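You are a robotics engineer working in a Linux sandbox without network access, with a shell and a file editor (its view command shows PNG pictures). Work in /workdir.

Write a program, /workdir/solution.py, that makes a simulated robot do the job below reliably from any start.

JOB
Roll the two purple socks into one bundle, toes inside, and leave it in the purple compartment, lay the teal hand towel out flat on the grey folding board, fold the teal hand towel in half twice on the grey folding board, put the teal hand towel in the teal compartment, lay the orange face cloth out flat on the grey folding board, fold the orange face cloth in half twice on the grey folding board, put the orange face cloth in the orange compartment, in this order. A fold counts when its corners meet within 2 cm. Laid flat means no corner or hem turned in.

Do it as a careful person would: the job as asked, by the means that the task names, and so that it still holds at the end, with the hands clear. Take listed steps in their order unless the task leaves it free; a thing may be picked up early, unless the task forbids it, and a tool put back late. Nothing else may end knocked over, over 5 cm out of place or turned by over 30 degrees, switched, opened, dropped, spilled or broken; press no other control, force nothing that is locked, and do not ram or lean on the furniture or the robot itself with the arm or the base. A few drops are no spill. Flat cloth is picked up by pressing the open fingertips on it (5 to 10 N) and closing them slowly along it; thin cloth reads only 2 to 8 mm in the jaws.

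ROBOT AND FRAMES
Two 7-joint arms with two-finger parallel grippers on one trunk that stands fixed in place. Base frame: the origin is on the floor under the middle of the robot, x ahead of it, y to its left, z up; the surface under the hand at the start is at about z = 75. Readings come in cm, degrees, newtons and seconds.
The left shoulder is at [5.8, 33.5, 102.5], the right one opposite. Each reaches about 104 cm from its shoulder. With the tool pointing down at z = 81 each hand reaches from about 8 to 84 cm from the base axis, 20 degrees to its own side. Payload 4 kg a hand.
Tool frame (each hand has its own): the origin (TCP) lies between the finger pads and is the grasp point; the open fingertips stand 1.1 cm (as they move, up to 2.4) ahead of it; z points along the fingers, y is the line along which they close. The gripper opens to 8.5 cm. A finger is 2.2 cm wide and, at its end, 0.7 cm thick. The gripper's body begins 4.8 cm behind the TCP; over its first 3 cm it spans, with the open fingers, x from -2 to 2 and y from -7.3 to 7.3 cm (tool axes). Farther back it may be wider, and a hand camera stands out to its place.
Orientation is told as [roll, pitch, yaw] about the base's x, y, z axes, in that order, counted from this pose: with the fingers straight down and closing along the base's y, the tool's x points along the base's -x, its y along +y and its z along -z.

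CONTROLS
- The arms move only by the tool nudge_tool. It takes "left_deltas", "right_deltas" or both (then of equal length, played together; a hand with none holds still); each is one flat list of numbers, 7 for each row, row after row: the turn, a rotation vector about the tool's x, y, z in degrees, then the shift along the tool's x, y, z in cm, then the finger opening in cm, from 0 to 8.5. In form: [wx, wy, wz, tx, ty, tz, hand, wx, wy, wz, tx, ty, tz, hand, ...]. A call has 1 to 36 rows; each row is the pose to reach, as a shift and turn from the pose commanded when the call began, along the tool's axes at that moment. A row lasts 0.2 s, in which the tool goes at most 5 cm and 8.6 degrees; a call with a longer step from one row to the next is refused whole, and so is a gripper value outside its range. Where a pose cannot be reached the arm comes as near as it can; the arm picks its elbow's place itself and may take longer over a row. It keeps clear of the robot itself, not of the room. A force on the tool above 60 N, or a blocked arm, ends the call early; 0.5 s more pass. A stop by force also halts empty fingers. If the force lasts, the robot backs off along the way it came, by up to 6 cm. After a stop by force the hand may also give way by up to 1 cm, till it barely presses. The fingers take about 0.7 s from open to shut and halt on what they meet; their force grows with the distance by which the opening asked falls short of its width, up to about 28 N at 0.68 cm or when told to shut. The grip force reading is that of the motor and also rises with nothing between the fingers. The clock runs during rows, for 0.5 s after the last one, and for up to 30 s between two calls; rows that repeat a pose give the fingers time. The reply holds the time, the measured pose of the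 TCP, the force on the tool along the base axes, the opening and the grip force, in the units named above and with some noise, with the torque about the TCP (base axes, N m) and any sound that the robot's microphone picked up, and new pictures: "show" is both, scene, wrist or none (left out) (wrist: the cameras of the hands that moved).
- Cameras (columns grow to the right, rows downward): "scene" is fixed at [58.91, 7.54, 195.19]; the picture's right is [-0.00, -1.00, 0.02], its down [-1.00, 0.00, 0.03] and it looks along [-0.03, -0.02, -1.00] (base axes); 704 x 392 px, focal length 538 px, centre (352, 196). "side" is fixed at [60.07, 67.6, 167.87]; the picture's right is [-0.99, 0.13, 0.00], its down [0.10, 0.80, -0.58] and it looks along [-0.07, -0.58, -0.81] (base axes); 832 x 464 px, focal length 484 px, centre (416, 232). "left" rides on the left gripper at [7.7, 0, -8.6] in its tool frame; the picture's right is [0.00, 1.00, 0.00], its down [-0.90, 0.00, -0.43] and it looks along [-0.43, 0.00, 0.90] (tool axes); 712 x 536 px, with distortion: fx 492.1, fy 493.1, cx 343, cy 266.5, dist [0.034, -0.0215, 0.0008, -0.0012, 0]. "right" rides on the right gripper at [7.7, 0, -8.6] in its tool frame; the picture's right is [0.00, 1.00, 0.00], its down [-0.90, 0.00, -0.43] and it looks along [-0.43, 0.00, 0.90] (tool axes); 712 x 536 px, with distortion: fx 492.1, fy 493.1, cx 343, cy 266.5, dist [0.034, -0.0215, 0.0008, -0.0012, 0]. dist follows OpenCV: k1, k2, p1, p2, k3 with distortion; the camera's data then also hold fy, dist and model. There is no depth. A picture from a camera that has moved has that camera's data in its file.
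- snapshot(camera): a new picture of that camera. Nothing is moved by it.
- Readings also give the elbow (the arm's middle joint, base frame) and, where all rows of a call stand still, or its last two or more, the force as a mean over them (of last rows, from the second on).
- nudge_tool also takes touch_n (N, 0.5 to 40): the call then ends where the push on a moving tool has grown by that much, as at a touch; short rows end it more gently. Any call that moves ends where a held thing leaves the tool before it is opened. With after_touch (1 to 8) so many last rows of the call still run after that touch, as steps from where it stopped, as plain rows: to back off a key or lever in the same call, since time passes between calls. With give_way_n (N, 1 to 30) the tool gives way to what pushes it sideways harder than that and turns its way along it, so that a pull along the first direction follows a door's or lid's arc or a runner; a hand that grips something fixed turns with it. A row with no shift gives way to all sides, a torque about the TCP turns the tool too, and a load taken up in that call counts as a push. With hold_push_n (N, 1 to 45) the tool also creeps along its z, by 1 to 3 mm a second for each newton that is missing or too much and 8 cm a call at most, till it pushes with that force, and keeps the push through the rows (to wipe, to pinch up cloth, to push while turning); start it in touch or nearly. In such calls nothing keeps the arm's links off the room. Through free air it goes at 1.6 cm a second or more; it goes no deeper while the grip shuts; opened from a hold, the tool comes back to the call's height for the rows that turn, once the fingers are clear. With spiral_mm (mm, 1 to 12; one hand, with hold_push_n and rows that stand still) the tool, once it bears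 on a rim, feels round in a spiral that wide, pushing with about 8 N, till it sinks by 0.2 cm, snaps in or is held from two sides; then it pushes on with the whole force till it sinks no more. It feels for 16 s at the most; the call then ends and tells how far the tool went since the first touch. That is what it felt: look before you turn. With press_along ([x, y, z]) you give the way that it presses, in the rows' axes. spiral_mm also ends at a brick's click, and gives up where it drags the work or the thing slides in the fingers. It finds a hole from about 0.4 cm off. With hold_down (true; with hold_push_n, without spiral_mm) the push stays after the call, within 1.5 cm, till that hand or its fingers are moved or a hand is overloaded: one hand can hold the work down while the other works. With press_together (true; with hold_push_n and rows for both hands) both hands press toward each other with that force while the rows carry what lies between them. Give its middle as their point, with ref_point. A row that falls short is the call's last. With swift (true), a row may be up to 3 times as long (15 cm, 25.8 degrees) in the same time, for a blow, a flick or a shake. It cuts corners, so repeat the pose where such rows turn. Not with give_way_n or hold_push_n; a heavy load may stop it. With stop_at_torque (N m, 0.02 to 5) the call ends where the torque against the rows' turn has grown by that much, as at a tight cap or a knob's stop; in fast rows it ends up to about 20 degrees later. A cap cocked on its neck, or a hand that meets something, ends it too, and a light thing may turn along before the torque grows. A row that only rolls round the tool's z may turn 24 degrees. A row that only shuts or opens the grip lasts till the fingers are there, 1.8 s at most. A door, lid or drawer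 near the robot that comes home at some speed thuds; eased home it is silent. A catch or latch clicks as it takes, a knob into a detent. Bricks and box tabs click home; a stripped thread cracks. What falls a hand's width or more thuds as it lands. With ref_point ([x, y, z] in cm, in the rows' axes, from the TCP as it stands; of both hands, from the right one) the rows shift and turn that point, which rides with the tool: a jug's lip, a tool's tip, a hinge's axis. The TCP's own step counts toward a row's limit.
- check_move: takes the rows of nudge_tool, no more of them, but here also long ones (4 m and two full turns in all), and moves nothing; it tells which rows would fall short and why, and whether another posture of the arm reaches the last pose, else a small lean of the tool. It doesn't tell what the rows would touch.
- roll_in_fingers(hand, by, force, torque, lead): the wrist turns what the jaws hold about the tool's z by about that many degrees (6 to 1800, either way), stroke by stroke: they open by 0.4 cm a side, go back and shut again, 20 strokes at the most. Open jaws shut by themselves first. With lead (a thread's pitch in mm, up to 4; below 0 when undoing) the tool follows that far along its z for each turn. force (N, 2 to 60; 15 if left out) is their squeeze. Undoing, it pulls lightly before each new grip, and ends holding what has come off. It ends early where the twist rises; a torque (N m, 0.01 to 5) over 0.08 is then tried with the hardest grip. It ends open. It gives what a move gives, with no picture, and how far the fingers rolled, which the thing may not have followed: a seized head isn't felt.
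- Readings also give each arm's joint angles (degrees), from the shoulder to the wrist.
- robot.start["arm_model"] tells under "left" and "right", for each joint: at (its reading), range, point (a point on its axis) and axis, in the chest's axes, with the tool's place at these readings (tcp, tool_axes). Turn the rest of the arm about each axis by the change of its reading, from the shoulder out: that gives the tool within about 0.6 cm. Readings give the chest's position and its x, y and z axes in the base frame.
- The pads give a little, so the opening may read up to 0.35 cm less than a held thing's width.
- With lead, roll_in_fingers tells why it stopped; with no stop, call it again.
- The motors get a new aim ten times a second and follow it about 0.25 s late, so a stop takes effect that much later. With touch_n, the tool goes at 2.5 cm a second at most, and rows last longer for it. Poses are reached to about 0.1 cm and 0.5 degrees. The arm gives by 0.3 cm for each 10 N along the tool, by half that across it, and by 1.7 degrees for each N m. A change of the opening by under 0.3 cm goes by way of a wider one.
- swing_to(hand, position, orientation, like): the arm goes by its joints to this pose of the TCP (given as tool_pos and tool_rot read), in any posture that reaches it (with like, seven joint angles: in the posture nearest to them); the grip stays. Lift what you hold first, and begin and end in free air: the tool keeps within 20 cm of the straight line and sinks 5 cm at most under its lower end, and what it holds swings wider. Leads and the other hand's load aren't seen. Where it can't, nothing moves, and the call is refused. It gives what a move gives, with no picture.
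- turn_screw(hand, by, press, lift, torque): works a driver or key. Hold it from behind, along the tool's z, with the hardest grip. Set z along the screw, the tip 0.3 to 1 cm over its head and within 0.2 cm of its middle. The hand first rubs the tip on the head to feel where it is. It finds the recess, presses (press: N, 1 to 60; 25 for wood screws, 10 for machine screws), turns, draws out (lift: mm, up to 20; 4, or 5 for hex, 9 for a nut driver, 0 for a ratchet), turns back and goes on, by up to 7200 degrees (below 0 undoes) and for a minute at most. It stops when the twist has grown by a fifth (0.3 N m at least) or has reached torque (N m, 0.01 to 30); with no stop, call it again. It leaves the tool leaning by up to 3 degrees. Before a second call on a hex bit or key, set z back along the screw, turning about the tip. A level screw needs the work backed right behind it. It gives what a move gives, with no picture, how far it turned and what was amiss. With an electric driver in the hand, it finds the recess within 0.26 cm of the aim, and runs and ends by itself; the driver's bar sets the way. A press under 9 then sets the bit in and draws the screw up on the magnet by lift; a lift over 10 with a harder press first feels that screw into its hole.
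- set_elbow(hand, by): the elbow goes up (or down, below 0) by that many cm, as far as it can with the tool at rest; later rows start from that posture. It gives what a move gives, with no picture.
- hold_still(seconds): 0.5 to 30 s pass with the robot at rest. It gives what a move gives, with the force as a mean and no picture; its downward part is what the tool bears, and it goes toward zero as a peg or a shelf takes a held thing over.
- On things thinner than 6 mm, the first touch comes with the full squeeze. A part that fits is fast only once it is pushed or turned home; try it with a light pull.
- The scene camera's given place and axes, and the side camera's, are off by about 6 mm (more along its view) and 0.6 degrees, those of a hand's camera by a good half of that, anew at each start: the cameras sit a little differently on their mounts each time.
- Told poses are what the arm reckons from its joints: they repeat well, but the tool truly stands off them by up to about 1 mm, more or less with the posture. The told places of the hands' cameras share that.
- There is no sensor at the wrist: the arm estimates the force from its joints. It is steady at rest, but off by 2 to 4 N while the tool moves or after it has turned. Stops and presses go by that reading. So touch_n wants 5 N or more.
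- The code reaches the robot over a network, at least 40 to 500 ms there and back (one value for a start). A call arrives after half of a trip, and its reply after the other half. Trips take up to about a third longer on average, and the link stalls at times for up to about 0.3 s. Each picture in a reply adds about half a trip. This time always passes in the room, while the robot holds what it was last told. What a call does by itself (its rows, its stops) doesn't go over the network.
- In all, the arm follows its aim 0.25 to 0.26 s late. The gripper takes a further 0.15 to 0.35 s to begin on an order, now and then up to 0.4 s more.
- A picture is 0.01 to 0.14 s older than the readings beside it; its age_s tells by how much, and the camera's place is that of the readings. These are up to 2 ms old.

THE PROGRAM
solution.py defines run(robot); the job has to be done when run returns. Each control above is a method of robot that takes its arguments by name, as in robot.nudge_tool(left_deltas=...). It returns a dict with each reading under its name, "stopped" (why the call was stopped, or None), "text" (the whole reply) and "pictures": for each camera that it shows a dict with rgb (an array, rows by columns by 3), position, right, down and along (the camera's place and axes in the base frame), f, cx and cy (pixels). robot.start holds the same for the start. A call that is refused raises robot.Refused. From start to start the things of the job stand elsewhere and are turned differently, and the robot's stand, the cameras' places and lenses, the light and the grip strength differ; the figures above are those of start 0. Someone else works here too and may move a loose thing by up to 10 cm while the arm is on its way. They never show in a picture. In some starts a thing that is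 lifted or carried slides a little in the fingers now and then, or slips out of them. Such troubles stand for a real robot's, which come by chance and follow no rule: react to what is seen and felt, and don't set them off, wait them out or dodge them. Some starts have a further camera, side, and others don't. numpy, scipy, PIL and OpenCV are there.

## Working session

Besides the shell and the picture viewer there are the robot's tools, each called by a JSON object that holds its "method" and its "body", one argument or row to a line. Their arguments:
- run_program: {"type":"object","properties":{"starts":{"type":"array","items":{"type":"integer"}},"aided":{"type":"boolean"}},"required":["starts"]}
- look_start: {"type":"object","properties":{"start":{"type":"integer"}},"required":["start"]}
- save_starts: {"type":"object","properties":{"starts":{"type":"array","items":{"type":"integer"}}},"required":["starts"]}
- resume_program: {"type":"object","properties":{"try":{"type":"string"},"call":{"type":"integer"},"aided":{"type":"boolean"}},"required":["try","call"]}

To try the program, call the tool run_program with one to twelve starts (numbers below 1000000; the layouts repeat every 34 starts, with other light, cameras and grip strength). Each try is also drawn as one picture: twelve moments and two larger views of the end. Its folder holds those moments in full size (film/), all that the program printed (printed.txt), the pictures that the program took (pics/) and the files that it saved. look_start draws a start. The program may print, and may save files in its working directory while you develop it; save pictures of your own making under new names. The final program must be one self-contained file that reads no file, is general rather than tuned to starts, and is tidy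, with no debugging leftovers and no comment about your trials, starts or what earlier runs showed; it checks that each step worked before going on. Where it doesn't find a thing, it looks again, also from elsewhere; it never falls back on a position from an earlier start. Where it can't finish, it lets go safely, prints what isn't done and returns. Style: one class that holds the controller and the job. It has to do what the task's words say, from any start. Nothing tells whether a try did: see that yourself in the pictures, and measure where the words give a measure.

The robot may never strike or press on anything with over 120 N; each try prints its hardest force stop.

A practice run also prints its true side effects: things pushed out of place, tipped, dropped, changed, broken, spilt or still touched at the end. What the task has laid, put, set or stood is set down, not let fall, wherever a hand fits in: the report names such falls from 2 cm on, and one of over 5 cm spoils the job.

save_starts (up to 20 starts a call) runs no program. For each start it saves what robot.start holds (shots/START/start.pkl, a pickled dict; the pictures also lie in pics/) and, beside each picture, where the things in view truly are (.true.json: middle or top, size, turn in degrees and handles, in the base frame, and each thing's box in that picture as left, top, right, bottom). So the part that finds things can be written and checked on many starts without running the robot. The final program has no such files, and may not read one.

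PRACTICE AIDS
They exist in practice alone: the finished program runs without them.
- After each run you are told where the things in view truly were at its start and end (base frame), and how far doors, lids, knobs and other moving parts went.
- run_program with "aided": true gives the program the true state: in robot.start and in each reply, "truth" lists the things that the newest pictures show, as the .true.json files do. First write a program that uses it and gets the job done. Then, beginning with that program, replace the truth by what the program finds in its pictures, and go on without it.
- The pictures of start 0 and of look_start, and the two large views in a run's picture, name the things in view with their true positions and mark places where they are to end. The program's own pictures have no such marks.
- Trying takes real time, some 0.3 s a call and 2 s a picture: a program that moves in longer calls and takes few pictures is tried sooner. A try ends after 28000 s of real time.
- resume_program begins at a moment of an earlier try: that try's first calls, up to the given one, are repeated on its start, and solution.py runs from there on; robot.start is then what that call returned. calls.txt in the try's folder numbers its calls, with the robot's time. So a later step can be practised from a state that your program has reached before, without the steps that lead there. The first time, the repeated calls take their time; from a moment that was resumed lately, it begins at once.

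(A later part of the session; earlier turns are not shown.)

```bash
cd /workdir; mkdir -p dev; cat > dev/truth.py <<'E'
import pickle,json,numpy as np,glob
def truth(i):
    T={}
    for f in glob.glob(f'/workdir/shots/{i}/pics/*.true.json'):
        for t in json.load(open(f))['things']:
            k=t['name']+('T' if 'top' in t else '')
            if k=='purple sock':
                T.setdefault(k,{})[tuple(t['centre'])]=t
            else: T[k]=t
    return T
def start(i): return pickle.load(open(f'/workdir/shots/{i}/start.pkl','rb'))
E
python3 -c "
import sys; sys.path.insert(0,'dev')
from truth import *
for i in range(40):
    T=truth(i)
    b=T['grey folding boardT']; a=np.radians(b['yaw']+90); R=np.array([[np.cos(a),np.sin(a)],[-np.sin(a),np.cos(a)]])
    L=lambda p:np.round(R@(np.array(p[:2])-b['top'][:2]),1).tolist()
    d=start(i)
    o=[i,b['top'],b['yaw']]
    for k in ['cream wash tray','purple compartmentT','teal hand towel','orange face cloth']:
        if k in T:
            t=T[k]; o+=[k[:4],L(t.get('centre',t.get('top'))),round(t['yaw']-b['yaw']) if 'yaw' in t else t['lies_open']]
    o+=[[L(k) for k in T.get('purple sock',[])],len(d['pictures'])]
    print(*o)
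"
```

```text
0 [68.5, 3.8, 76.2] -90.0 crea [-2.2, 35.2] -2 purp [-9.6, -48.8] 0 teal [6.3, 34.6] 0.36 oran [-12.3, 35.4] 0.44 [[-3.8, 2.9], [9.0, -3.1]] 4
1 [68.5, -1.2, 76.2] -90.0 crea [-2.6, 34.5] -1 purp [-9.6, -48.8] 0 teal [5.9, 34.1] 0.36 oran [-12.7, 34.5] 0.44 [[-3.8, 2.9], [9.0, -3.1]] 4
2 [63.5, 3.8, 76.2] -90.0 crea [-0.7, 35.7] -4 purp [-9.6, -48.8] 0 teal [7.7, 35.0] 0.36 oran [-10.8, 36.2] 0.45 [[-3.8, 2.9], [9.0, -3.1]] 4
3 [58.5, -1.2, 76.2] -90.0 crea [0.2, 36.5] 1 purp [-9.6, -48.8] 0 teal [8.6, 36.4] 0.35 oran [-9.9, 36.3] 0.44 [[-3.8, 2.9], [9.0, -3.1]] 4
4 [45.7, 51.1, 76.2] -45.0 purp [-9.5, -48.7] 0 teal [6.2, 33.2] 0.36 oran [-12.4, 33.3] 0.45 [[-3.7, 2.9], [9.1, -3.1]] 4
5 [68.5, -1.2, 76.2] -90.0 crea [0.1, 34.7] -5 purp [-9.6, -48.8] 0 teal [8.5, 33.8] 0.36 oran [-10.0, 35.4] 0.44 [[-3.8, 2.9], [9.0, -3.1]] 4
6 [53.5, -1.2, 76.2] -90.0 crea [0.5, 35.3] 2 purp [-9.6, -48.8] 0 teal [9.0, 35.3] 0.36 oran [-9.6, 34.8] 0.45 [[-3.8, 2.9], [9.0, -3.1]] 4
7 [63.5, 8.8, 76.2] -90.0 crea [-1.8, 36.5] -1 purp [-9.6, -48.8] 0 teal [6.7, 36.1] 0.36 oran [-11.9, 36.5] 0.44 [[-3.8, 2.9], [9.0, -3.1]] 4
8 [57.6, -1.3, 76.2] -89.0 crea [0.5, 33.8] -1 purp [-9.5, -48.5] -1 teal [8.9, 33.5] 0.36 oran [-9.6, 33.8] 0.43 [[-3.8, 2.9], [9.0, -3.1]] 4
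9 [53.5, 3.8, 76.2] -90.0 crea [0.9, 33.6] -2 purp [-9.6, -48.8] 0 teal [9.3, 33.1] 0.36 oran [-9.2, 33.8] 0.45 [[-3.8, 2.9], [9.0, -3.1]] 4
10 [63.5, 3.8, 76.2] -90.0 crea [-0.9, 35.1] -6 purp [-9.6, -48.8] 0 teal [7.5, 34.0] 0.36 oran [-10.9, 36.1] 0.45 [[-3.8, 2.9], [9.0, -3.1]] 4
11 [67.7, 3.5, 76.2] -91.0 crea [-2.7, 34.4] 3 purp [-8.0, -48.6] 1 teal [5.8, 34.6] 0.35 oran [-12.7, 33.6] 0.44 [[-3.8, 2.9], [9.1, -3.0]] 4
12 [68.5, 3.8, 76.2] -90.0 crea [0.6, 36.1] 2 purp [-9.6, -48.8] 0 teal [9.1, 36.2] 0.36 oran [-9.5, 35.5] 0.45 [[-3.8, 2.9], [9.0, -3.1]] 4
13 [63.5, -1.2, 76.2] -90.0 crea [-0.9, 36.1] -2 purp [-9.6, -48.8] 0 teal [7.5, 35.6] 0.36 oran [-11.0, 36.4] 0.44 [[-3.8, 2.9], [9.0, -3.1]] 4
14 [53.5, 3.8, 76.2] -90.0 crea [-2.9, 34.2] 2 purp [-9.6, -48.8] 0 teal [5.5, 34.2] 0.36 oran [-13.0, 33.7] 0.44 [[-3.8, 2.9], [9.0, -3.1]] 4
15 [63.5, 3.8, 76.2] -90.0 crea [-1.4, 33.7] 2 purp [-9.6, -48.8] 0 teal [7.1, 33.7] 0.36 oran [-11.5, 33.3] 0.45 [[-3.8, 2.9], [9.0, -3.1]] 4
16 [63.5, 3.8, 76.2] -90.0 crea [-1.2, 34.2] -2 purp [-9.6, -48.8] 0 teal [7.2, 33.6] 0.36 oran [-11.3, 34.5] 0.44 [[-3.8, 2.9], [9.0, -3.1]] 4
17 [62.8, -1.5, 76.2] -89.0 crea [1.8, 36.8] 0 purp [-9.7, -48.3] -1 teal [10.3, 36.5] 0.36 oran [-8.3, 36.5] 0.45 [[-3.7, 3.0], [9.0, -3.1]] 4
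18 [53.5, 8.8, 76.2] -90.0 crea [0.8, 36.6] 0 purp [-9.6, -48.8] 0 teal [9.2, 36.4] 0.36 oran [-9.3, 36.5] 0.44 [[-3.8, 2.9], [9.0, -3.1]] 4
19 [63.5, 13.8, 76.2] -90.0 crea [-1.5, 36.3] -1 purp [-9.6, -48.8] 0 teal [6.9, 35.9] 0.36 oran [-11.6, 36.3] 0.45 [[-3.8, 2.9], [9.0, -3.1]] 4
20 [68.5, -1.2, 76.2] -90.0 crea [-1.6, 34.9] 5 purp [-9.6, -48.8] 0 teal [6.9, 35.4] 0.36 oran [-11.6, 33.9] 0.44 [[-3.8, 2.9], [9.0, -3.1]] 4
21 [63.5, 3.8, 76.2] -90.0 crea [-1.1, 34.0] 3 purp [-9.6, -48.8] 0 teal [7.4, 34.2] 0.36 oran [-11.2, 33.3] 0.45 [[-3.8, 2.9], [9.0, -3.1]] 4
22 [63.5, 3.8, 76.2] -90.0 crea [-0.5, 34.1] 0 purp [-9.6, -48.8] 0 teal [7.9, 34.0] 0.35 oran [-10.6, 33.9] 0.45 [[-3.8, 2.9], [9.0, -3.1]] 4
23 [53.5, -1.2, 76.2] -90.0 crea [-2.0, 34.4] 2 purp [-9.6, -48.8] 0 teal [6.4, 34.4] 0.36 oran [-12.1, 34.0] 0.44 [[-3.8, 2.9], [9.0, -3.1]] 4
24 [58.5, -1.2, 76.2] -90.0 crea [1.2, 36.3] 0 purp [-9.6, -48.8] 0 teal [9.7, 36.0] 0.35 oran [-8.9, 36.2] 0.45 [[-3.8, 2.9], [9.0, -3.1]] 4
25 [63.5, -1.2, 76.2] -90.0 crea [-2.0, 35.3] 0 purp [-9.6, -48.8] 0 teal [6.4, 35.1] 0.36 oran [-12.1, 35.1] 0.44 [[-3.8, 2.9], [9.0, -3.1]] 4
26 [63.5, -1.2, 76.2] -90.0 crea [-0.4, 35.3] -4 purp [-9.6, -48.8] 0 teal [8.0, 34.4] 0.36 oran [-10.5, 35.9] 0.45 [[-3.8, 2.9], [9.0, -3.1]] 4
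27 [63.5, 3.8, 76.2] -90.0 crea [0.2, 33.6] 1 purp [-9.6, -48.8] 0 teal [8.6, 33.4] 0.36 oran [-9.9, 33.3] 0.44 [[-3.8, 2.9], [9.0, -3.1]] 4
28 [57.8, 4.0, 76.2] -89.0 crea [1.3, 35.6] 1 purp [-9.8, -48.8] -1 teal [9.7, 35.5] 0.36 oran [-8.8, 35.2] 0.44 [[-3.8, 2.9], [9.0, -3.1]] 4
29 [58.5, -1.2, 76.2] -90.0 crea [-1.5, 34.5] 1 purp [-9.6, -48.8] 0 teal [7.0, 34.4] 0.36 oran [-11.6, 34.2] 0.45 [[-3.8, 2.9], [9.0, -3.1]] 4
30 [58.5, -1.2, 76.2] -90.0 crea [0.2, 35.9] 0 purp [-9.6, -48.8] 0 teal [8.6, 35.6] 0.36 oran [-9.9, 35.7] 0.44 [[-3.8, 2.9], [9.0, -3.1]] 4
31 [58.5, -1.2, 76.2] -90.0 crea [-2.1, 35.6] 3 purp [-9.6, -48.8] 0 teal [6.3, 35.8] 0.36 oran [-12.2, 34.8] 0.44 [[-3.8, 2.9], [9.0, -3.1]] 4
32 [63.5, 3.8, 76.2] -90.0 crea [-0.3, 35.2] 6 purp [-9.6, -48.8] 0 teal [8.1, 35.8] 0.36 oran [-10.4, 33.9] 0.45 [[-3.8, 2.9], [9.0, -3.1]] 4
33 [63.5, 8.8, 76.2] -90.0 crea [-1.9, 35.0] -4 purp [-9.6, -48.8] 0 teal [6.5, 34.2] 0.36 oran [-12.0, 35.5] 0.45 [[-3.8, 2.9], [9.0, -3.1]] 4
34 [68.5, 3.8, 76.2] -90.0 crea [-2.2, 35.2] -2 purp [-9.6, -48.8] 0 teal [6.3, 34.7] 0.36 oran [-12.3, 35.4] 0.44 [[-3.8, 2.9], [9.0, -3.1]] 4
35 [68.5, -1.2, 76.2] -90.0 crea [-2.6, 34.5] -1 purp [-9.6, -48.8] 0 teal [5.9, 34.1] 0.36 oran [-12.7, 34.5] 0.44 [[-3.8, 2.9], [9.0, -3.1]] 4
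36 [63.5, 3.8, 76.2] -90.0 crea [-0.7, 35.7] -4 purp [-9.6, -48.8] 0 teal [7.7, 35.0] 0.36 oran [-10.8, 36.2] 0.45 [[-3.8, 2.9], [9.0, -3.1]] 4
37 [58.5, -1.2, 76.2] -90.0 crea [0.2, 36.5] 1 purp [-9.6, -48.8] 0 teal [8.6, 36.4] 0.35 oran [-9.9, 36.3] 0.44 [[-3.8, 2.9], [9.0, -3.1]] 4
38 [45.7, 51.1, 76.2] -45.0 purp [-9.5, -48.7] 0 teal [6.2, 33.2] 0.36 oran [-12.4, 33.3] 0.45 [[-3.7, 2.9], [9.1, -3.0]] 4
39 [68.5, -1.2, 76.2] -90.0 crea [0.1, 34.7] -5 purp [-9.6, -48.8] 0 teal [8.5, 33.8] 0.36 oran [-10.0, 35.4] 0.44 [[-3.8, 2.9], [9.0, -3.1]] 4
```

```bash
cd /workdir; cat > dev/lib.py <<'E'
import time, pickle
import numpy as np, cv2
from scipy.spatial.transform import Rotation as Rot

R0 = np.diag([-1.0, 1.0, -1.0])
def rpy(r): return Rot.from_euler('xyz', r, degrees=True).as_matrix() @ R0
def rotv(axis, deg):
    a = np.asarray(axis, float); return Rot.from_rotvec(a / np.linalg.norm(a) * np.radians(deg)).as_matrix()
def V(*a): return np.array(a, float)
def ori(yaw=0, tilt=0, tdir=0):
    """yaw about z; then the fingers lean by tilt toward heading tdir"""
    t = np.radians(tdir)
    return rotv([np.sin(t), -np.cos(t), 0], tilt) @ rotv([0, 0, 1], yaw) @ R0

class X:
    def __init__(s, robot):
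        s.r = robot; s.st = dict(robot.start); s.t0 = time.time(); s.n = 0
        s.g = {h: min(8.5, s.st[h + '_opening']) if s.st[h + '_opening'] > 1.6 else 0 for h in ('left', 'right')}
        s.truth = {}
        s.upd(robot.start)
    def upd(s, r):
        for k, v in r.items():
            if k != 'pictures': s.st[k] = v
        if r.get('truth'):
            tr = r['truth']
            s.raw = tr
        return r
    def things(s, name):
        tr = s.raw['things'] if isinstance(s.raw, dict) else s.raw
        return [t for t in tr if t['name'] == name]
    def p(s, h): return np.array(s.st[h + '_tool_pos'], float)
    def R(s, h): return rpy(s.st[h + '_tool_rot'])
    def log(s, *a):
        print('[%6.1f real %6.1f]' % (s.st['clock'], time.time() - s.t0), *a, flush=True)
    def state(s, h):
        return '%s p%s r%s F%s o%.2f ff%.1f j%s' % (h, s.st[h + '_tool_pos'], s.st[h + '_tool_rot'], s.st[h + '_force'], s.st[h + '_opening'], s.st[h + '_finger_force'], s.st[h + '_joint angles'])
    def move(s, paths, step=4.0, turn=8.0, gstep=9.0, **kw):
        """paths: hand -> list of (p, R, g), None keeps"""
        cur = {h: (s.p(h), s.R(h), s.g[h]) for h in paths}
        rows = {h: [] for h in paths}
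        for k in range(max(len(v) for v in paths.values())):
            nxt = {}; n = 1
            for h, w in paths.items():
                a = cur[h]; b = w[k] if k < len(w) else a
                b = tuple(a[i] if i >= len(b) or b[i] is None else b[i] for i in range(3))
                nxt[h] = b
                ang = np.degrees(Rot.from_matrix(a[1].T @ b[1]).magnitude())
                n = max(n, np.linalg.norm(b[0] - a[0]) / step, ang / turn, abs(b[2] - a[2]) / gstep)
            n = int(np.ceil(n - 1e-6))
            for h in paths:
                a, b = cur[h], nxt[h]; w = Rot.from_matrix(a[1].T @ b[1]).as_rotvec()
                for i in range(1, n + 1):
                    f = i / n
                    rows[h].append((a[0] + f * (b[0] - a[0]), a[1] @ Rot.from_rotvec(w * f).as_matrix(), a[2] + f * (b[2] - a[2])))
            cur = nxt
        N = len(next(iter(rows.values()))); base = {h: (s.p(h), s.R(h)) for h in paths}
        show = kw.pop('show', None)
        i = 0
        while i < N:
            j = min(N, i + 36)
            for h in paths:
                for q in range(i, j):
                    if np.degrees(Rot.from_matrix(base[h][1].T @ rows[h][q][1]).magnitude()) > 170: j = q; break
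            args = dict(kw)
            for h in paths:
                p0, Rb = base[h]; fl = []
                for p, R, g in rows[h][i:j]:
                    fl += list(Rot.from_matrix(Rb.T @ R).as_rotvec(degrees=True)) + list(Rb.T @ (p - p0)) + [min(8.5, max(0, g))]
                args[h + '_deltas'] = [round(float(v), 4) for v in fl]
                base[h] = rows[h][j - 1][:2]; s.g[h] = rows[h][j - 1][2]
            if show and j == N: args['show'] = show
            r = s.upd(s.r.nudge_tool(**args)); s.n += 1
            s.log('move', j - i, 'rows', kw, 'STOP %s' % r['stopped'] if r['stopped'] else '', *['\n      ' + s.state(h) for h in paths])
            extra = [l for l in r['text'].split('\n') if not l.startswith(('left_', 'right_', 'clock', 'chest'))]
            if extra: print('      TEXT', extra)
            if r['stopped']: break
            i = j
        return r
    def snap(s, *cams):
        for c in cams:
            r = s.upd(s.r.snapshot(camera=c)); s.n += 1
        s.log('snap', cams)
        return r
    def tell(s, *names):
        for n in names:
            for t in s.things(n): print('      TRUE', {k: v for k, v in t.items() if k != 'box'})
E
cat > dev/e1.py <<'E'
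def run(robot):
    x = X(robot)
    print(robot.start.keys()); print(robot.start.get('truth'))
    b = [t for t in x.things('grey folding board') if 'top' in t][0]
    B = V(*b['top'])
    # far sock: cuff at B+(13.9,15.1), toe at B+(-4.2,-17)
    pl = B + V(13.6, 10, 0); pr = B + V(0, -13, 0)
    Rl = ori(-90 + 90, 15, -15); Rr = ori(50, 0, 0)
    x.move({'left': [(pl + V(0, 0, 12), Rl, 4.0)], 'right': [(pr + V(0, 0, 12), Rr, 4.0)]}, show='wrist')
    x.move({'left': [(pl + V(0, 0, 4),)], 'right': [(pr + V(0, 0, 4),)]})
    x.move({'left': [(pl + V(0, 0, 0),)]}, step=0.5, touch_n=6)
    x.move({'right': [(pr + V(0, 0, 0),)]}, step=0.5, touch_n=6)
    x.move({'left': [(None, None, 0), (), ()], 'right': [(None, None, 0), (), ()]}, gstep=0.7, hold_push_n=7, show='wrist')
    x.move({h: [(x.p(h) + V(0, 0, 10),)] for h in ('left', 'right')}, step=2, show='both')
    x.tell('purple sock')
    x.move({h: [(x.p(h) + V(-12.8, 6, 0),), (x.p(h) + V(-12.8, 6, -9),)] for h in ('left', 'right')}, step=2)
    x.move({h: [(None, None, 4), (), (), (x.p(h) + V(0, 0, 12),)] for h in ('left', 'right')}, step=2, show='both')
    x.tell('purple sock')
E
cat dev/lib.py dev/e1.py > solution.py
```

```text
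(no output)
```

{"method": "run_program", "body": {
  "starts": [16],
  "aided": true
}}

```text
start 16: the program ran to its end; ended at 20 s after 8 calls; force stops 0; side effects: none; picture: runs/003_start16/film.png
truly, at the start (base frame, cm): purple compartment top [53.9, -45.0, 75.5], turned -90.0 degrees; purple sock middle [59.7, 6.7, 76.5], its own corners (two of the hem, then the upper outer ends) [[46.5, -7.2, 76.8], [67.6, 2.5, 76.3], [68.6, 24.9, 76.4], [60.5, 24.9, 76.7]], the middle of its top edge [57.6, 5.3, 76.4], 100% lying open; purple sock middle [72.5, 0.7, 76.5], its own corners (two of the hem, then the upper outer ends) [[59.3, -13.2, 76.8], [80.4, -3.5, 76.3], [81.4, 18.9, 76.4], [73.3, 18.9, 76.7]], the middle of its top edge [70.4, -0.7, 76.4], 100% lying open; teal hand towel middle [70.7, 37.4, 77.1], its own corners [[59.6, 47.0, 76.2], [61.5, 29.1, 75.7], [76.4, 28.2, 79.9], [79.6, 46.2, 77.6]], 36% lying open; grey folding board top [63.5, 3.8, 76.2], turned -90.0 degrees; teal compartment top [71.1, -36.5, 75.5], turned -90.0 degrees; orange face cloth middle [52.2, 38.3, 77.0], its own corners [[57.5, 45.9, 81.5], [46.6, 47.6, 76.6], [47.0, 33.3, 80.9], [57.1, 29.3, 75.7]], 44% lying open; orange compartment top [53.9, -29.3, 75.5], turned -90.0 degrees; cream wash tray middle [62.3, 38.0, 76.7], turned -92.0 degrees; grey folding board middle [63.5, 3.8, 75.6], turned -90.0 degrees; wooden linen sorter middle [62.5, -36.5, 76.6], turned -90.0 degrees
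truly, at the end (base frame, cm): purple compartment top [53.9, -45.0, 75.5], turned -90.0 degrees; purple sock middle [59.7, 6.7, 76.4], its own corners (two of the hem, then the upper outer ends) [[46.5, -7.2, 76.7], [67.6, 2.5, 76.3], [68.6, 24.9, 76.4], [60.4, 24.9, 76.7]], the middle of its top edge [57.6, 5.3, 76.3], 100% lying open; purple sock middle [57.5, 8.0, 77.5], its own corners (two of the hem, then the upper outer ends) [[47.3, -6.3, 79.3], [62.0, 5.4, 76.7], [67.7, 22.5, 77.1], [64.1, 22.8, 77.5]], the middle of its top edge [54.9, 6.6, 78.6], 73% lying open; teal hand towel middle [70.7, 37.4, 77.1], its own corners [[59.6, 47.0, 76.2], [61.5, 29.1, 75.7], [76.4, 28.2, 79.9], [79.6, 46.2, 77.6]], 36% lying open; grey folding board top [63.5, 3.8, 76.2], turned -90.0 degrees; teal compartment top [71.1, -36.5, 75.5], turned -90.0 degrees; orange face cloth middle [52.2, 38.3, 77.0], its own corners [[57.5, 45.9, 81.5], [46.6, 47.6, 76.6], [47.0, 33.3, 80.9], [57.1, 29.3, 75.7]], 44% lying open; orange compartment top [53.9, -29.3, 75.5], turned -90.0 degrees; grey folding board middle [63.5, 3.8, 75.6], turned -90.0 degrees; cream wash tray middle [62.3, 38.0, 76.7], turned -92.0 degrees; wooden linen sorter middle [62.5, -36.5, 76.6], turned -90.0 degrees
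[-1.0, 1.7, -0.2] o0.20 ff32.1 j[1.1, 64.3, -48.1, 44.2, 46.9, 69.8, 146.2] 
      right p[63.45, -9.16, 88.33] r[0.2, 0.1, 49.7] F[-1.9, -0.9, 1.3] o0.20 ff31.7 j[-1.1, 71.0, -81.2, 56.3, 69.2, 93.5, 175.3]
      TEXT ["left joints allow a turn about the tool's z of: [30.0, -350.0]", "right joints allow a turn about the tool's z of: [360.0, 0.0]"]
      TRUE {'name': 'purple sock', 'centre': [59.7, 6.7, 76.5], 'corners': [[68.6, 24.9, 76.4], [60.5, 24.9, 76.7], [46.3, -6.6, 76.8], [52.0, -8.8, 76.7]], 'top_z': 77.2, 'own_corners': [[46.5, -7.2, 76.8], [67.6, 2.5, 76.3], [68.6, 24.9, 76.4], [60.5, 24.9, 76.7]], 'lies_open': 1.0, 'neck': [57.6, 5.3, 76.4]}
      TRUE {'name': 'purple sock', 'centre': [70.7, 1.6, 82.5], 'corners': [[79.4, 17.0, 81.0], [77.6, 17.7, 81.7], [59.5, -12.5, 85.2], [60.9, -12.7, 84.0]], 'top_z': 86.8, 'own_corners': [[59.5, -12.5, 85.2], [75.2, -0.8, 77.1], [77.8, 16.2, 82.9], [77.9, 15.7, 82.3]], 'lies_open': 0.58, 'neck': [68.9, 0.0, 83.4]}
[  16.6 real   72.3] move 13 rows {}  
      left p[64.68, 19.73, 79.41] r[-4.0, -14.2, 0.7] F[-1.3, 2.2, 0.4] o0.20 ff32.5 j[-11.9, 54.9, -43.7, 88.4, 54.7, 42.7, 126.8] 
      right p[50.63, -3.15, 79.28] r[0.2, 0.2, 49.7] F[-2.4, -1.7, 3.2] o0.20 ff31.9 j[0.3, 73.4, -77.7, 84.1, 71.7, 80.1, 148.8]
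      TEXT ["left joints allow a turn about the tool's z of: [60.0, -360.0]", "right joints allow a turn about the tool's z of: [360.0, -30.0]"]
[  19.6 real   87.2] move 9 rows {}  
      left p[64.62, 19.77, 91.38] r[-4.0, -14.2, 0.7] F[1.1, 2.6, -1.5] o4.00 ff0.2 j[-15.3, 46.6, -52.1, 81.7, 45.2, 56.8, 135.4] 
      right p[50.68, -3.13, 91.36] r[0.2, 0.1, 49.8] F[-3.4, -2.1, 2.7] o4.00 ff0.0 j[0.5, 64.4, -84.5, 76.8, 63.6, 90.9, 153.5]
      TEXT ["left joints allow a turn about the tool's z of: [50.0, -360.0]", "right joints allow a turn about the tool's z of: [360.0, -20.0]"]
      TRUE {'name': 'purple sock', 'centre': [59.7, 6.7, 76.4], 'corners': [[68.6, 24.9, 76.4], [60.4, 24.9, 76.7], [46.2, -6.6, 76.7], [52.0, -8.8, 76.7]], 'top_z': 77.1, 'own_corners': [[46.5, -7.2, 76.7], [67.6, 2.5, 76.3], [68.6, 24.9, 76.4], [60.4, 24.9, 76.7]], 'lies_open': 1.0, 'neck': [57.6, 5.3, 76.3]}
      TRUE {'name': 'purple sock', 'centre': [57.5, 8.0, 77.5], 'corners': [[68.7, 22.2, 76.7], [64.2, 24.4, 76.9], [46.4, -3.8, 77.9], [51.1, -6.4, 78.0]], 'top_z': 79.6, 'own_corners': [[47.3, -6.3, 79.3], [62.0, 5.4, 76.7], [67.7, 22.5, 77.1], [64.1, 22.8, 77.5]], 'lies_open': 0.73, 'neck': [54.9, 6.6, 78.6]}
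```

```bash
cd /workdir; ls -R runs/003_start16; cat runs/003_start16/printed.txt | cut -c1-260 | head -40; cat runs/003_start16/calls.txt | cut -c1-200
```

```text
runs/003_start16:
calls.txt
film
film.png
pics
printed.txt
solution.py

runs/003_start16/film:
00_0s.png
01_0s.png
02_6s.png
03_6s.png
04_11s.png
05_11s.png
06_13s.png
07_13s.png
08_20s.png
09_20s.png
10_20s.png
11_20s.png

runs/003_start16/pics:
000_left.json
000_left.png
000_right.json
000_right.png
000_scene.json
000_scene.png
000_side.json
000_side.png
001_left.json
001_left.png
001_right.json
001_right.png
006_left.json
006_left.png
006_right.json
006_right.png
008_left.json
008_left.png
008_right.json
008_right.png
008_scene.json
008_scene.png
010_left.json
010_left.png
010_right.json
010_right.png
010_scene.json
010_scene.png
dict_keys(['stopped', 'text', 'clock', 'left_tool_pos', 'left_tool_rot', 'left_force', 'left_moment', 'left_opening', 'left_finger_force', 'left_joint angles', 'left_elbow', 'right_tool_pos', 'right_tool_rot', 'right_force', 'right_moment', 'right_opening', 'r
[{'name': 'purple compartment', 'top': [53.9, -45.0, 75.5], 'size': [13.9, 16.6], 'yaw': -90.0}, {'name': 'purple sock', 'centre': [59.7, 6.7, 76.5], 'corners': [[68.6, 24.9, 76.4], [60.5, 24.9, 76.7], [46.3, -6.6, 76.8], [52.0, -8.8, 76.7]], 'top_z': 77.2, 'o
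[   3.0 real    5.1] move 10 rows {}  
      left p[77.05, 13.74, 88.25] r[-3.9, -14.3, 0.5] F[-1.3, 0.6, -1.0] o4.04 ff0.1 j[0.4, 64.0, -49.2, 45.7, 48.3, 69.5, 145.3] 
      right p[63.56, -9.32, 88.19] r[0.1, 0.0, 49.8] F[-0.5, -0.3, -1.2] o4.04 ff0.2 j[-1.3, 71.1, -81.1, 56.5, 69.3, 93.3, 175.5]
      TEXT ["left joints allow a turn about the tool's z of: [30.0, -350.0]", "right joints allow a turn about the tool's z of: [360.0, 0.0]"]
[   4.3 real    6.4] move 3 rows {}  
      left p[77.23, 13.9, 80.3] r[-3.9, -14.4, 0.6] F[-1.1, -2.5, 1.0] o4.04 ff0.1 j[-0.4, 68.7, -46.5, 50.9, 50.6, 60.5, 142.1] 
      right p[63.49, -9.18, 80.2] r[0.0, 0.1, 49.8] F[3.0, 0.3, -3.3] o4.04 ff0.1 j[-2.3, 77.0, -78.5, 61.5, 73.0, 86.4, 172.4]
      TEXT ["left joints allow a turn about the tool's z of: [40.0, -360.0]", "right joints allow a turn about the tool's z of: [360.0, 0.0]"]
[   5.9 real   11.0] move 9 rows {'touch_n': 6} STOP stopped in row 5 (left hand): the force on the tool changed by as much as was asked; the commanded pose now lies on the row's line, as far along as the tool got 
      left p[77.22, 13.81, 79.01] r[-3.8, -14.4, 0.5] F[0.5, 3.5, 0.4] o4.04 ff0.6 j[-0.1, 69.6, -45.9, 51.2, 50.8, 59.5, 141.8]
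      TEXT ["left joints allow a turn about the tool's z of: [40.0, -360.0]", "stopped in row 5 (left hand): the force on the tool changed by as much as was asked; the commanded pose now lies on the row's line, as far along as the tool got"]
[   7.7 real   21.1] move 9 rows {'touch_n': 6} STOP stopped in row 6 (right hand): the force on the tool changed by as much as was asked; the commanded pose now lies on the row's line, as far along as the tool got 
      right p[63.45, -9.15, 78.6] r[0.0, 0.1, 49.8] F[-1.4, -0.7, 2.4] o4.04 ff0.4 j[-2.4, 78.0, -77.3, 62.3, 73.4, 84.8, 172.0]
      TEXT ["right joints allow a turn about the tool's z of: [360.0, 0.0]", "stopped in row 6 (right hand): the force on the tool changed by as much as was asked; the commanded pose now lies on the row's line, as far along as the tool got"]
[  11.5 real   48.8] move 8 rows {'hold_push_n': 7}  
      left p[77.53, 13.78, 78.98] r[-4.1, -14.5, 0.8] F[-1.2, 3.3, 7.6] o0.20 ff32.5 j[0.0, 69.9, -45.9, 50.3, 50.6, 59.5, 142.2] 
      right p[63.55, -9.11, 78.73] r[0.2, -0.1, 49.7] F[-2.2, -2.7, 7.0] o0.20 ff31.3 j[-2.4, 77.9, -77.3, 61.9, 73.1, 84.7, 172.3]
      TEXT ["left joints allow a turn about the tool's z of: [40.0, -360.0]", "right joints allow a turn about the tool's z of: [360.0, 0.0]"]
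[  13.2 real   58.7] move 5 rows {}  
      left p[77.37, 13.67, 88.26] r[-4.1, -14.1, 0.7] F[-1.0, 1.7, -0.2] o0.20 ff32.1 j[1.1, 64.3, -48.1, 44.2, 46.9, 69.8, 146.2] 
      right p[63.45, -9.16, 88.33] r[0.2, 0.1, 49.7] F[-1.9, -0.9, 1.3] o0.20 ff31.7 j[-1.1, 71.0, -81.2, 56.3, 69.2, 93.5, 175.3]
      TEXT ["left joints allow a turn about the tool's z of: [30.0, -350.0]", "right joints allow a turn about the tool's z of: [360.0, 0.0]"]
      TRUE {'name': 'purple sock', 'centre': [59.7, 6.7, 76.5], 'corners': [[68.6, 24.9, 76.4], [60.5, 24.9, 76.7], [46.3, -6.6, 76.8], [52.0, -8.8, 76.7]], 'top_z': 77.2, 'own_corners': [[46.5, -7.2, 76.8], [67.6, 2.5, 76.3], [68.6, 24.9, 76.4], [60.5, 24.9, 
      TRUE {'name': 'purple sock', 'centre': [70.7, 1.6, 82.5], 'corners': [[79.4, 17.0, 81.0], [77.6, 17.7, 81.7], [59.5, -12.5, 85.2], [60.9, -12.7, 84.0]], 'top_z': 86.8, 'own_corners': [[59.5, -12.5, 85.2], [75.2, -0.8, 77.1], [77.8, 16.2, 82.9], [77.9, 15
[  16.6 real   72.3] move 13 rows {}  
      left p[64.68, 19.73, 79.41] r[-4.0, -14.2, 0.7] F[-1.3, 2.2, 0.4] o0.20 ff32.5 j[-11.9, 54.9, -43.7, 88.4, 54.7, 42.7, 126.8] 
      right p[50.63, -3.15, 79.28] r[0.2, 0.2, 49.7] F[-2.4, -1.7, 3.2] o0.20 ff31.9 j[0.3, 73.4, -77.7, 84.1, 71.7, 80.1, 148.8]
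      TEXT ["left joints allow a turn about the tool's z of: [60.0, -360.0]", "right joints allow a turn about the tool's z of: [360.0, -30.0]"]
[  19.6 real   87.2] move 9 rows {}  
      left p[64.62, 19.77, 91.38] r[-4.0, -14.2, 0.7] F[1.1, 2.6, -1.5] o4.00 ff0.2 j[-15.3, 46.6, -52.1, 81.7, 45.2, 56.8, 135.4] 
      right p[50.68, -3.13, 91.36] r[0.2, 0.1, 49.8] F[-3.4, -2.1, 2.7] o4.00 ff0.0 j[0.5, 64.4, -84.5, 76.8, 63.6, 90.9, 153.5]
      TEXT ["left joints allow a turn about the tool's z of: [50.0, -360.0]", "right joints allow a turn about the tool's z of: [360.0, -20.0]"]
      TRUE {'name': 'purple sock', 'centre': [59.7, 6.7, 76.4], 'corners': [[68.6, 24.9, 76.4], [60.4, 24.9, 76.7], [46.2, -6.6, 76.7], [52.0, -8.8, 76.7]], 'top_z': 77.1, 'own_corners': [[46.5, -7.2, 76.7], [67.6, 2.5, 76.3], [68.6, 24.9, 76.4], [60.4, 24.9, 
      TRUE {'name': 'purple sock', 'centre': [57.5, 8.0, 77.5], 'corners': [[68.7, 22.2, 76.7], [64.2, 24.4, 76.9], [46.4, -3.8, 77.9], [51.1, -6.4, 78.0]], 'top_z': 79.6, 'own_corners': [[47.3, -6.3, 79.3], [62.0, 5.4, 76.7], [67.7, 22.5, 77.1], [64.1, 22.8, 
1 3.0 s nudge_tool
2 4.3 s nudge_tool
3 5.9 s nudge_tool
4 7.7 s nudge_tool
5 11.5 s nudge_tool
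6 13.2 s nudge_tool
7 16.6 s nudge_tool
8 19.6 s nudge_tool
```

View /workdir/runs/003_start16/film.png

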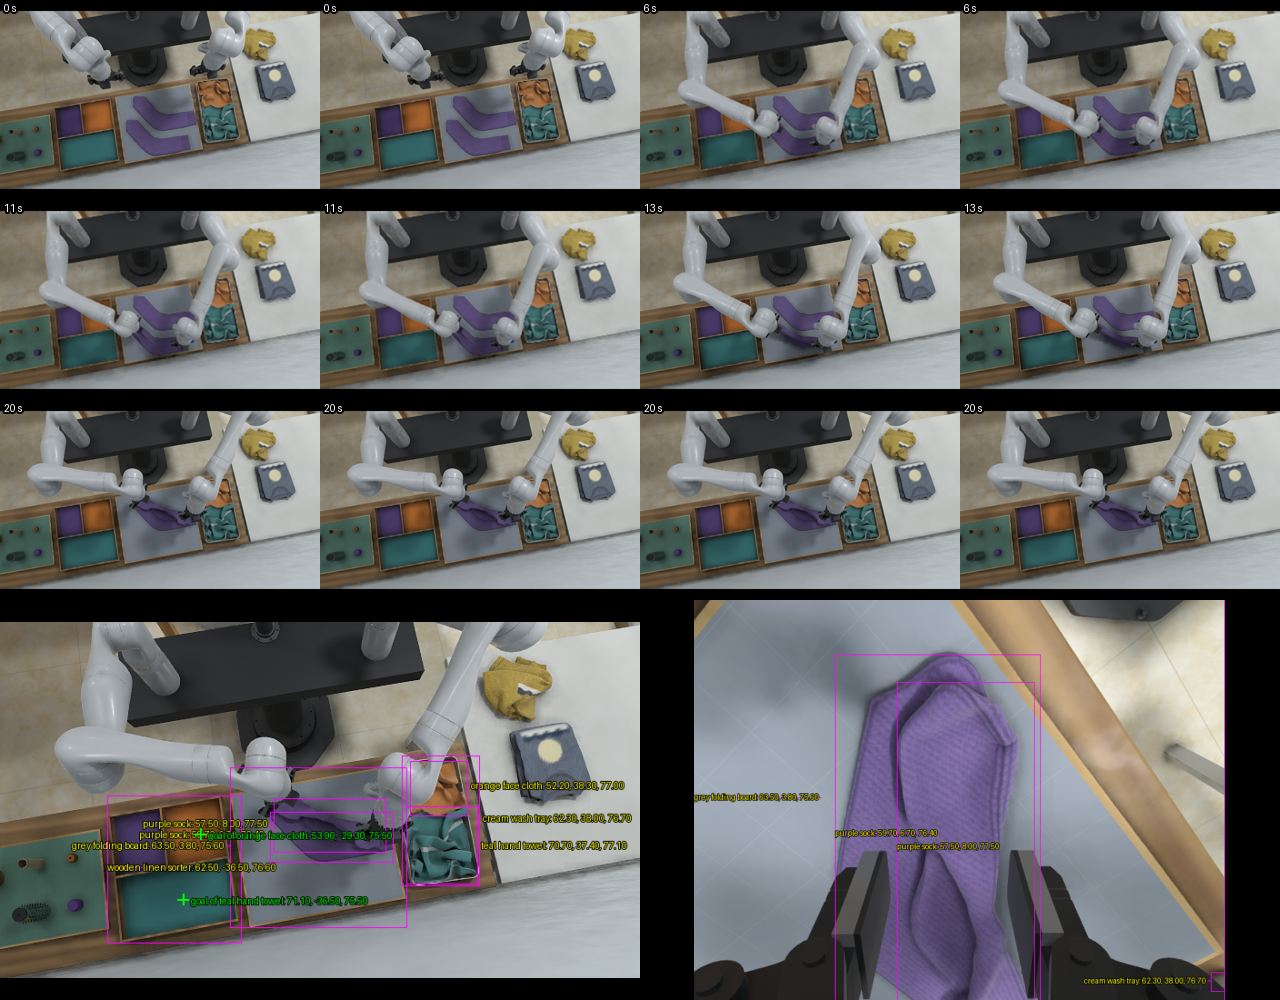

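```bash
cd /workdir; cat > dev/mont.py <<'E'
import sys,cv2,numpy as np,glob,os
def mont(files,out,cols=3,w=470):
    ims=[]
    for f in files:
        im=cv2.imread(f); h=int(w*0.753)
        s=min(w/im.shape[1],h/im.shape[0]); r=cv2.resize(im,None,fx=s,fy=s,interpolation=cv2.INTER_AREA)
        c=np.zeros((h,w,3),np.uint8); c[:r.shape[0],:r.shape[1]]=r[:h,:w]
        cv2.putText(c,os.path.basename(f)[:-4],(4,16),0,0.55,(0,255,255),2); ims.append(c)
    while len(ims)%cols: ims.append(ims[0]*0)
    cv2.imwrite(out,np.vstack([np.hstack(ims[i:i+cols]) for i in range(0,len(ims),cols)]),[cv2.IMWRITE_JPEG_QUALITY,90])
if __name__=='__main__':
    cols=int(sys.argv[1]); w=int(sys.argv[2])
    mont(sys.argv[3:],'/workdir/pics/m.jpg',cols,w)
E
cd runs/003_start16/pics; python3 /workdir/dev/mont.py 3 470 00[168]_[lr]*.png 010_[lr]*.png 008_scene.png
```

```text
(no output)
```

View /workdir/pics/m.jpg

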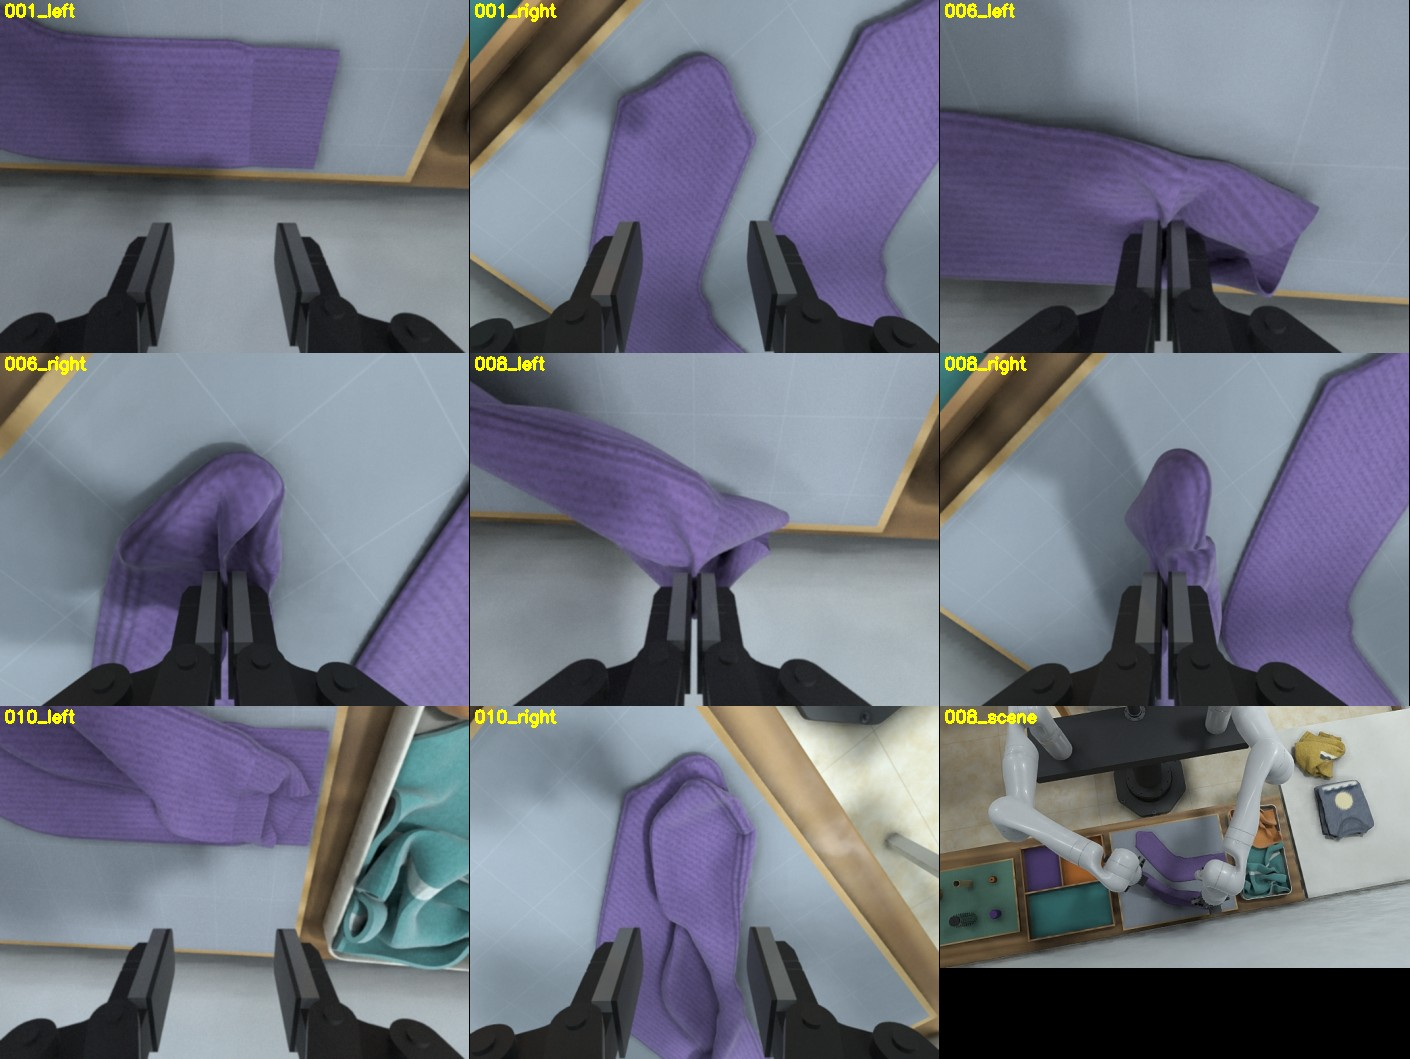

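```bash
cd /workdir; python3 -c "
import sys; sys.path.insert(0,'dev')
from truth import *
import cv2
def proj(c,P):
    d=np.array(P)-c['position']; z=d@c['along']; return c['cx']+c['f']*(d@c['right'])/z, c['cy']+c['f']*(d@c['down'])/z
out=[]
for i in (18,9,6):
    c=start(i)['pictures']['left']; T=truth(i); im=c['rgb'][:,:,::-1].copy()
    for k in ('teal hand towel','orange face cloth'):
        for n,P in enumerate(T[k]['own_corners']):
            u,v=proj(c,P); cv2.circle(im,(int(u),int(v)),4,(0,0,255),1); cv2.putText(im,str(n),(int(u)+5,int(v)),0,0.5,(0,0,255),1)
    u,v=proj(c,T['cream wash tray']['centre'])
    u=int(np.clip(u-170,0,712-340)); out.append(cv2.resize(im[80:536,u:u+340],None,fx=1.5,fy=1.5,interpolation=cv2.INTER_CUBIC))
cv2.imwrite('pics/m.jpg',np.hstack(out))
"
```

```text
(no output)
```

View /workdir/pics/m.jpg

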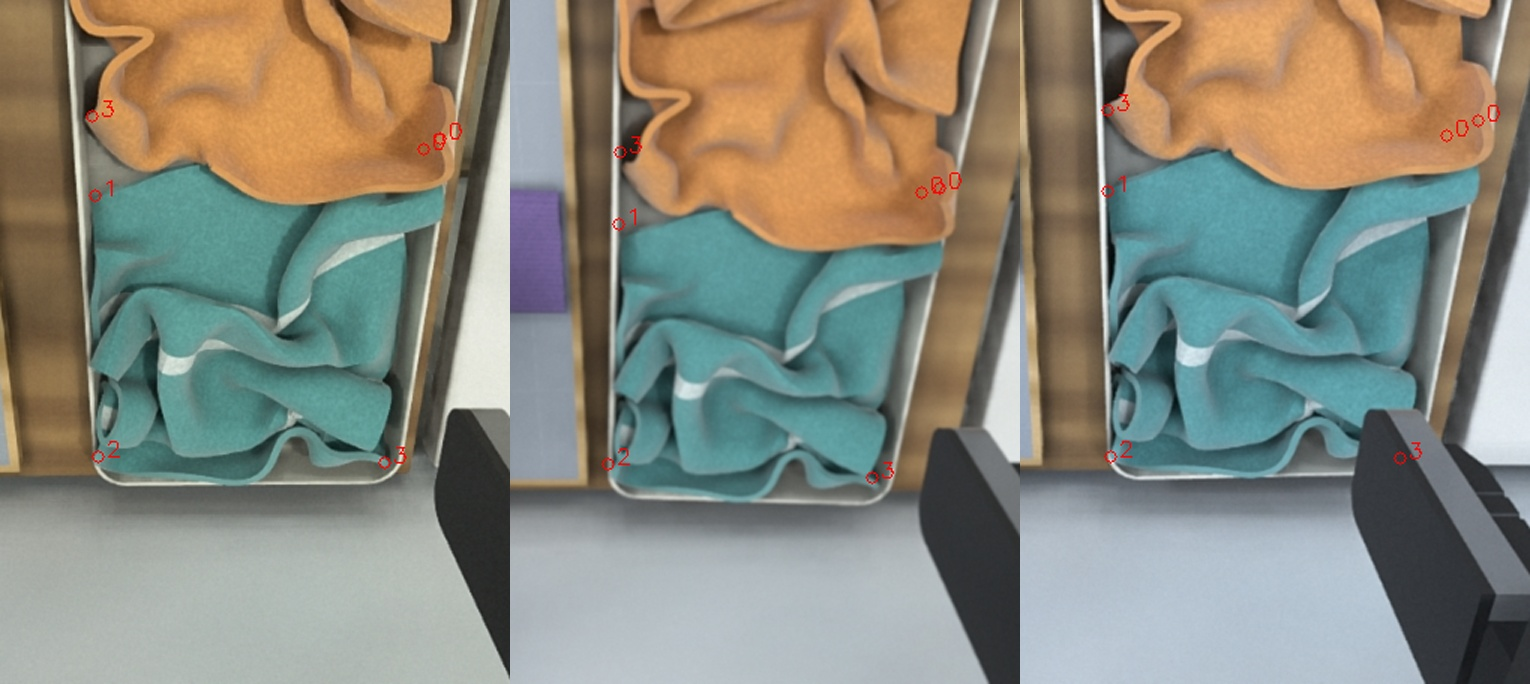

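```bash
cd /workdir; cat >> dev/lib.py <<'E'
    SH = {'left': V(6, 33.5, 102.5), 'right': V(6, -33.5, 102.5)}
    def lean(s, h, p, yaw, lim=70.5):
        """least lean about the closing line that brings p in reach"""
        for t in range(0, 60, 2):
            for sg in (0, 180):
                R = ori(yaw, t, yaw + sg)
                if np.linalg.norm(p - 31 * R[:, 2] - s.SH[h]) < lim: return R
        d = p - s.SH[h]
        for t in range(0, 62, 2):
            R = ori(yaw, t, np.degrees(np.arctan2(d[1], d[0])))
            if np.linalg.norm(p - 31 * R[:, 2] - s.SH[h]) < lim: break
        return R
    def ahead(s, w): return 2.4 - 1.3 * (w / 8.5) ** 2
    def tcp(s, tip, R, w):
        """TCP that puts the fingertips' lowest edge at the height of tip, their middle over it"""
        low = 1.0 * abs(R[2, 0]) + (w / 2 + 0.3) * abs(R[2, 1])
        return tip + V(0, 0, low) - s.ahead(w) * R[:, 2]
    def pinch(s, spec, push=7, up=6, show=None):
        """spec: hand -> (tip point on the surface, R, opening)"""
        s.move({h: [(s.tcp(p, R, w) + V(0, 0, up), R, w), (s.tcp(p, R, w) + V(0, 0, 1.5),), (s.tcp(p, R, w) + V(0, 0, .3),)] for h, (p, R, w) in spec.items()})
        kw = {'show': show} if show else {}
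        return s.move({h: [(), (), (), (None, None, 0), ()] for h in spec}, gstep=0.8, hold_push_n=push, **kw)
    def rel(s, h, d): return s.p(h) + V(*d)
def which(robot, table):
    p = robot.start['pictures']['scene']['position']
    return min(table, key=lambda k: np.linalg.norm(np.array(table[k]) - p))
E
python3 -c "
import sys; sys.path.insert(0,'dev')
from truth import *
print('CAMS =',{i:start(i)['pictures']['scene']['position'].tolist() for i in range(40)})" >> dev/lib.py
cat > dev/e2.py <<'E'
def clear_socks(x, B):
    p = B + V(-2.5, -5.5, 0.2)
    R = x.lean('right', p, -40)
    x.pinch({'right': (p + V(0, -1.5, 0), R, 8.5)})
    t = B + V(-9.6, -48.8, 0)
    x.move({'right': [(x.rel('right', (0, 0, 30)), ori(-40)), (t + V(0, 0, 32),), (t + V(0, 0, 7),), (None, None, 5), (), (), (t + V(0, 0, 25),)]}, step=5)

def run(robot):
    x = X(robot); k = which(robot, CAMS); print('start', k)
    b = [t for t in x.things('grey folding board') if 'top' in t][0]
    B = V(*b['top'])
    teal = x.things('teal hand towel')[0]
    if k == 3:
        clear_socks(x, B)
        p = V(*teal['centre']); p[2] = 76.5
        R = x.lean('left', p, 0)
        x.move({'left': [(p + V(0, 0, 22), R, 5)]}, show='wrist')
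        x.move({'left': [(x.tcp(p, R, 5),), (None, None, 0), (), (), ()]})
        x.move({'left': [(x.rel('left', (0, 0, 28)),)]}, show='both')
        x.tell('teal hand towel', 'orange face cloth')
        x.move({'left': [(B + V(0, 0, 30), ori(0)), (B + V(0, 0, 6),), (None, None, 5), (), (), (B + V(-3, 0, 35),)]}, show='both')
        x.tell('teal hand towel', 'orange face cloth')
    if k == 16:
        clear_socks(x, B)
        p = V(*teal['own_corners'][1]) + V(2.5, 2.5, 0); p[2] = 75.7
        R = x.lean('left', p, 90)
        x.move({'left': [(p + V(0, 0, 15), R, 3)]}, show='wrist')
        x.pinch({'left': (p, R, 3)}, show='wrist')
        x.move({'left': [(x.rel('left', (0, 0, 25)),), (x.rel('left', (0, -5, 55)),)]}, show='both')
        x.snap('side')
        x.tell('teal hand towel', 'orange face cloth')
        x.move({'left': [(B + V(12, 16, 52),), (B + V(10, 14, 40),), (B + V(-14, -17, 5), ori(45)), (None, None, 5), (), (), (B + V(-10, -5, 35), ori(0))]}, show='both')
        x.tell('teal hand towel', 'orange face cloth')
    if k == 6:
        # inner edge of the far sock, both ends
        pl = B + V(11.3, 12.5, 0.3); pr = B + V(-2.6, -11.3, 0.3)
        x.pinch({'left': (pl, x.lean('left', pl, 0), 2.5), 'right': (pr, x.lean('right', pr, -40), 2.5)}, show='wrist')
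        x.move({h: [(x.rel(h, (0, 0, 4)),), (x.rel(h, (-12.8, 6, 4)),), (x.rel(h, (-12.8, 6, 1)),)] for h in ('left', 'right')}, step=2, show='wrist')
        x.move({h: [(None, None, 3), (), (), (x.rel(h, (0, 0, 15)),)] for h in ('left', 'right')}, show='both')
        x.tell('purple sock')
    if k == 9:
        pl = B + V(13.8, 14.3, 0.3)
        x.pinch({'left': (pl, x.lean('left', pl, 0), 3)}, show='wrist')
        x.move({'left': [(x.rel('left', (0, -6, 18)),), (x.rel('left', (-5, -16, 40)), ori(0))]}, show='both')
        x.snap('side')
        x.tell('purple sock')
        x.move({'left': [(B + V(-10, -12, 44),), (B + V(-10, -12, 40),), (B + V(1, -1, 24),), (B + V(1, 20, 3.5),)]}, step=3, show='wrist')
        x.move({'left': [(None, None, 3), (), (), (B + V(-2, 5, 30),)]}, show='both')
        x.tell('purple sock')
E
cat dev/lib.py dev/e2.py > solution.py
```

```text
(no output)
```

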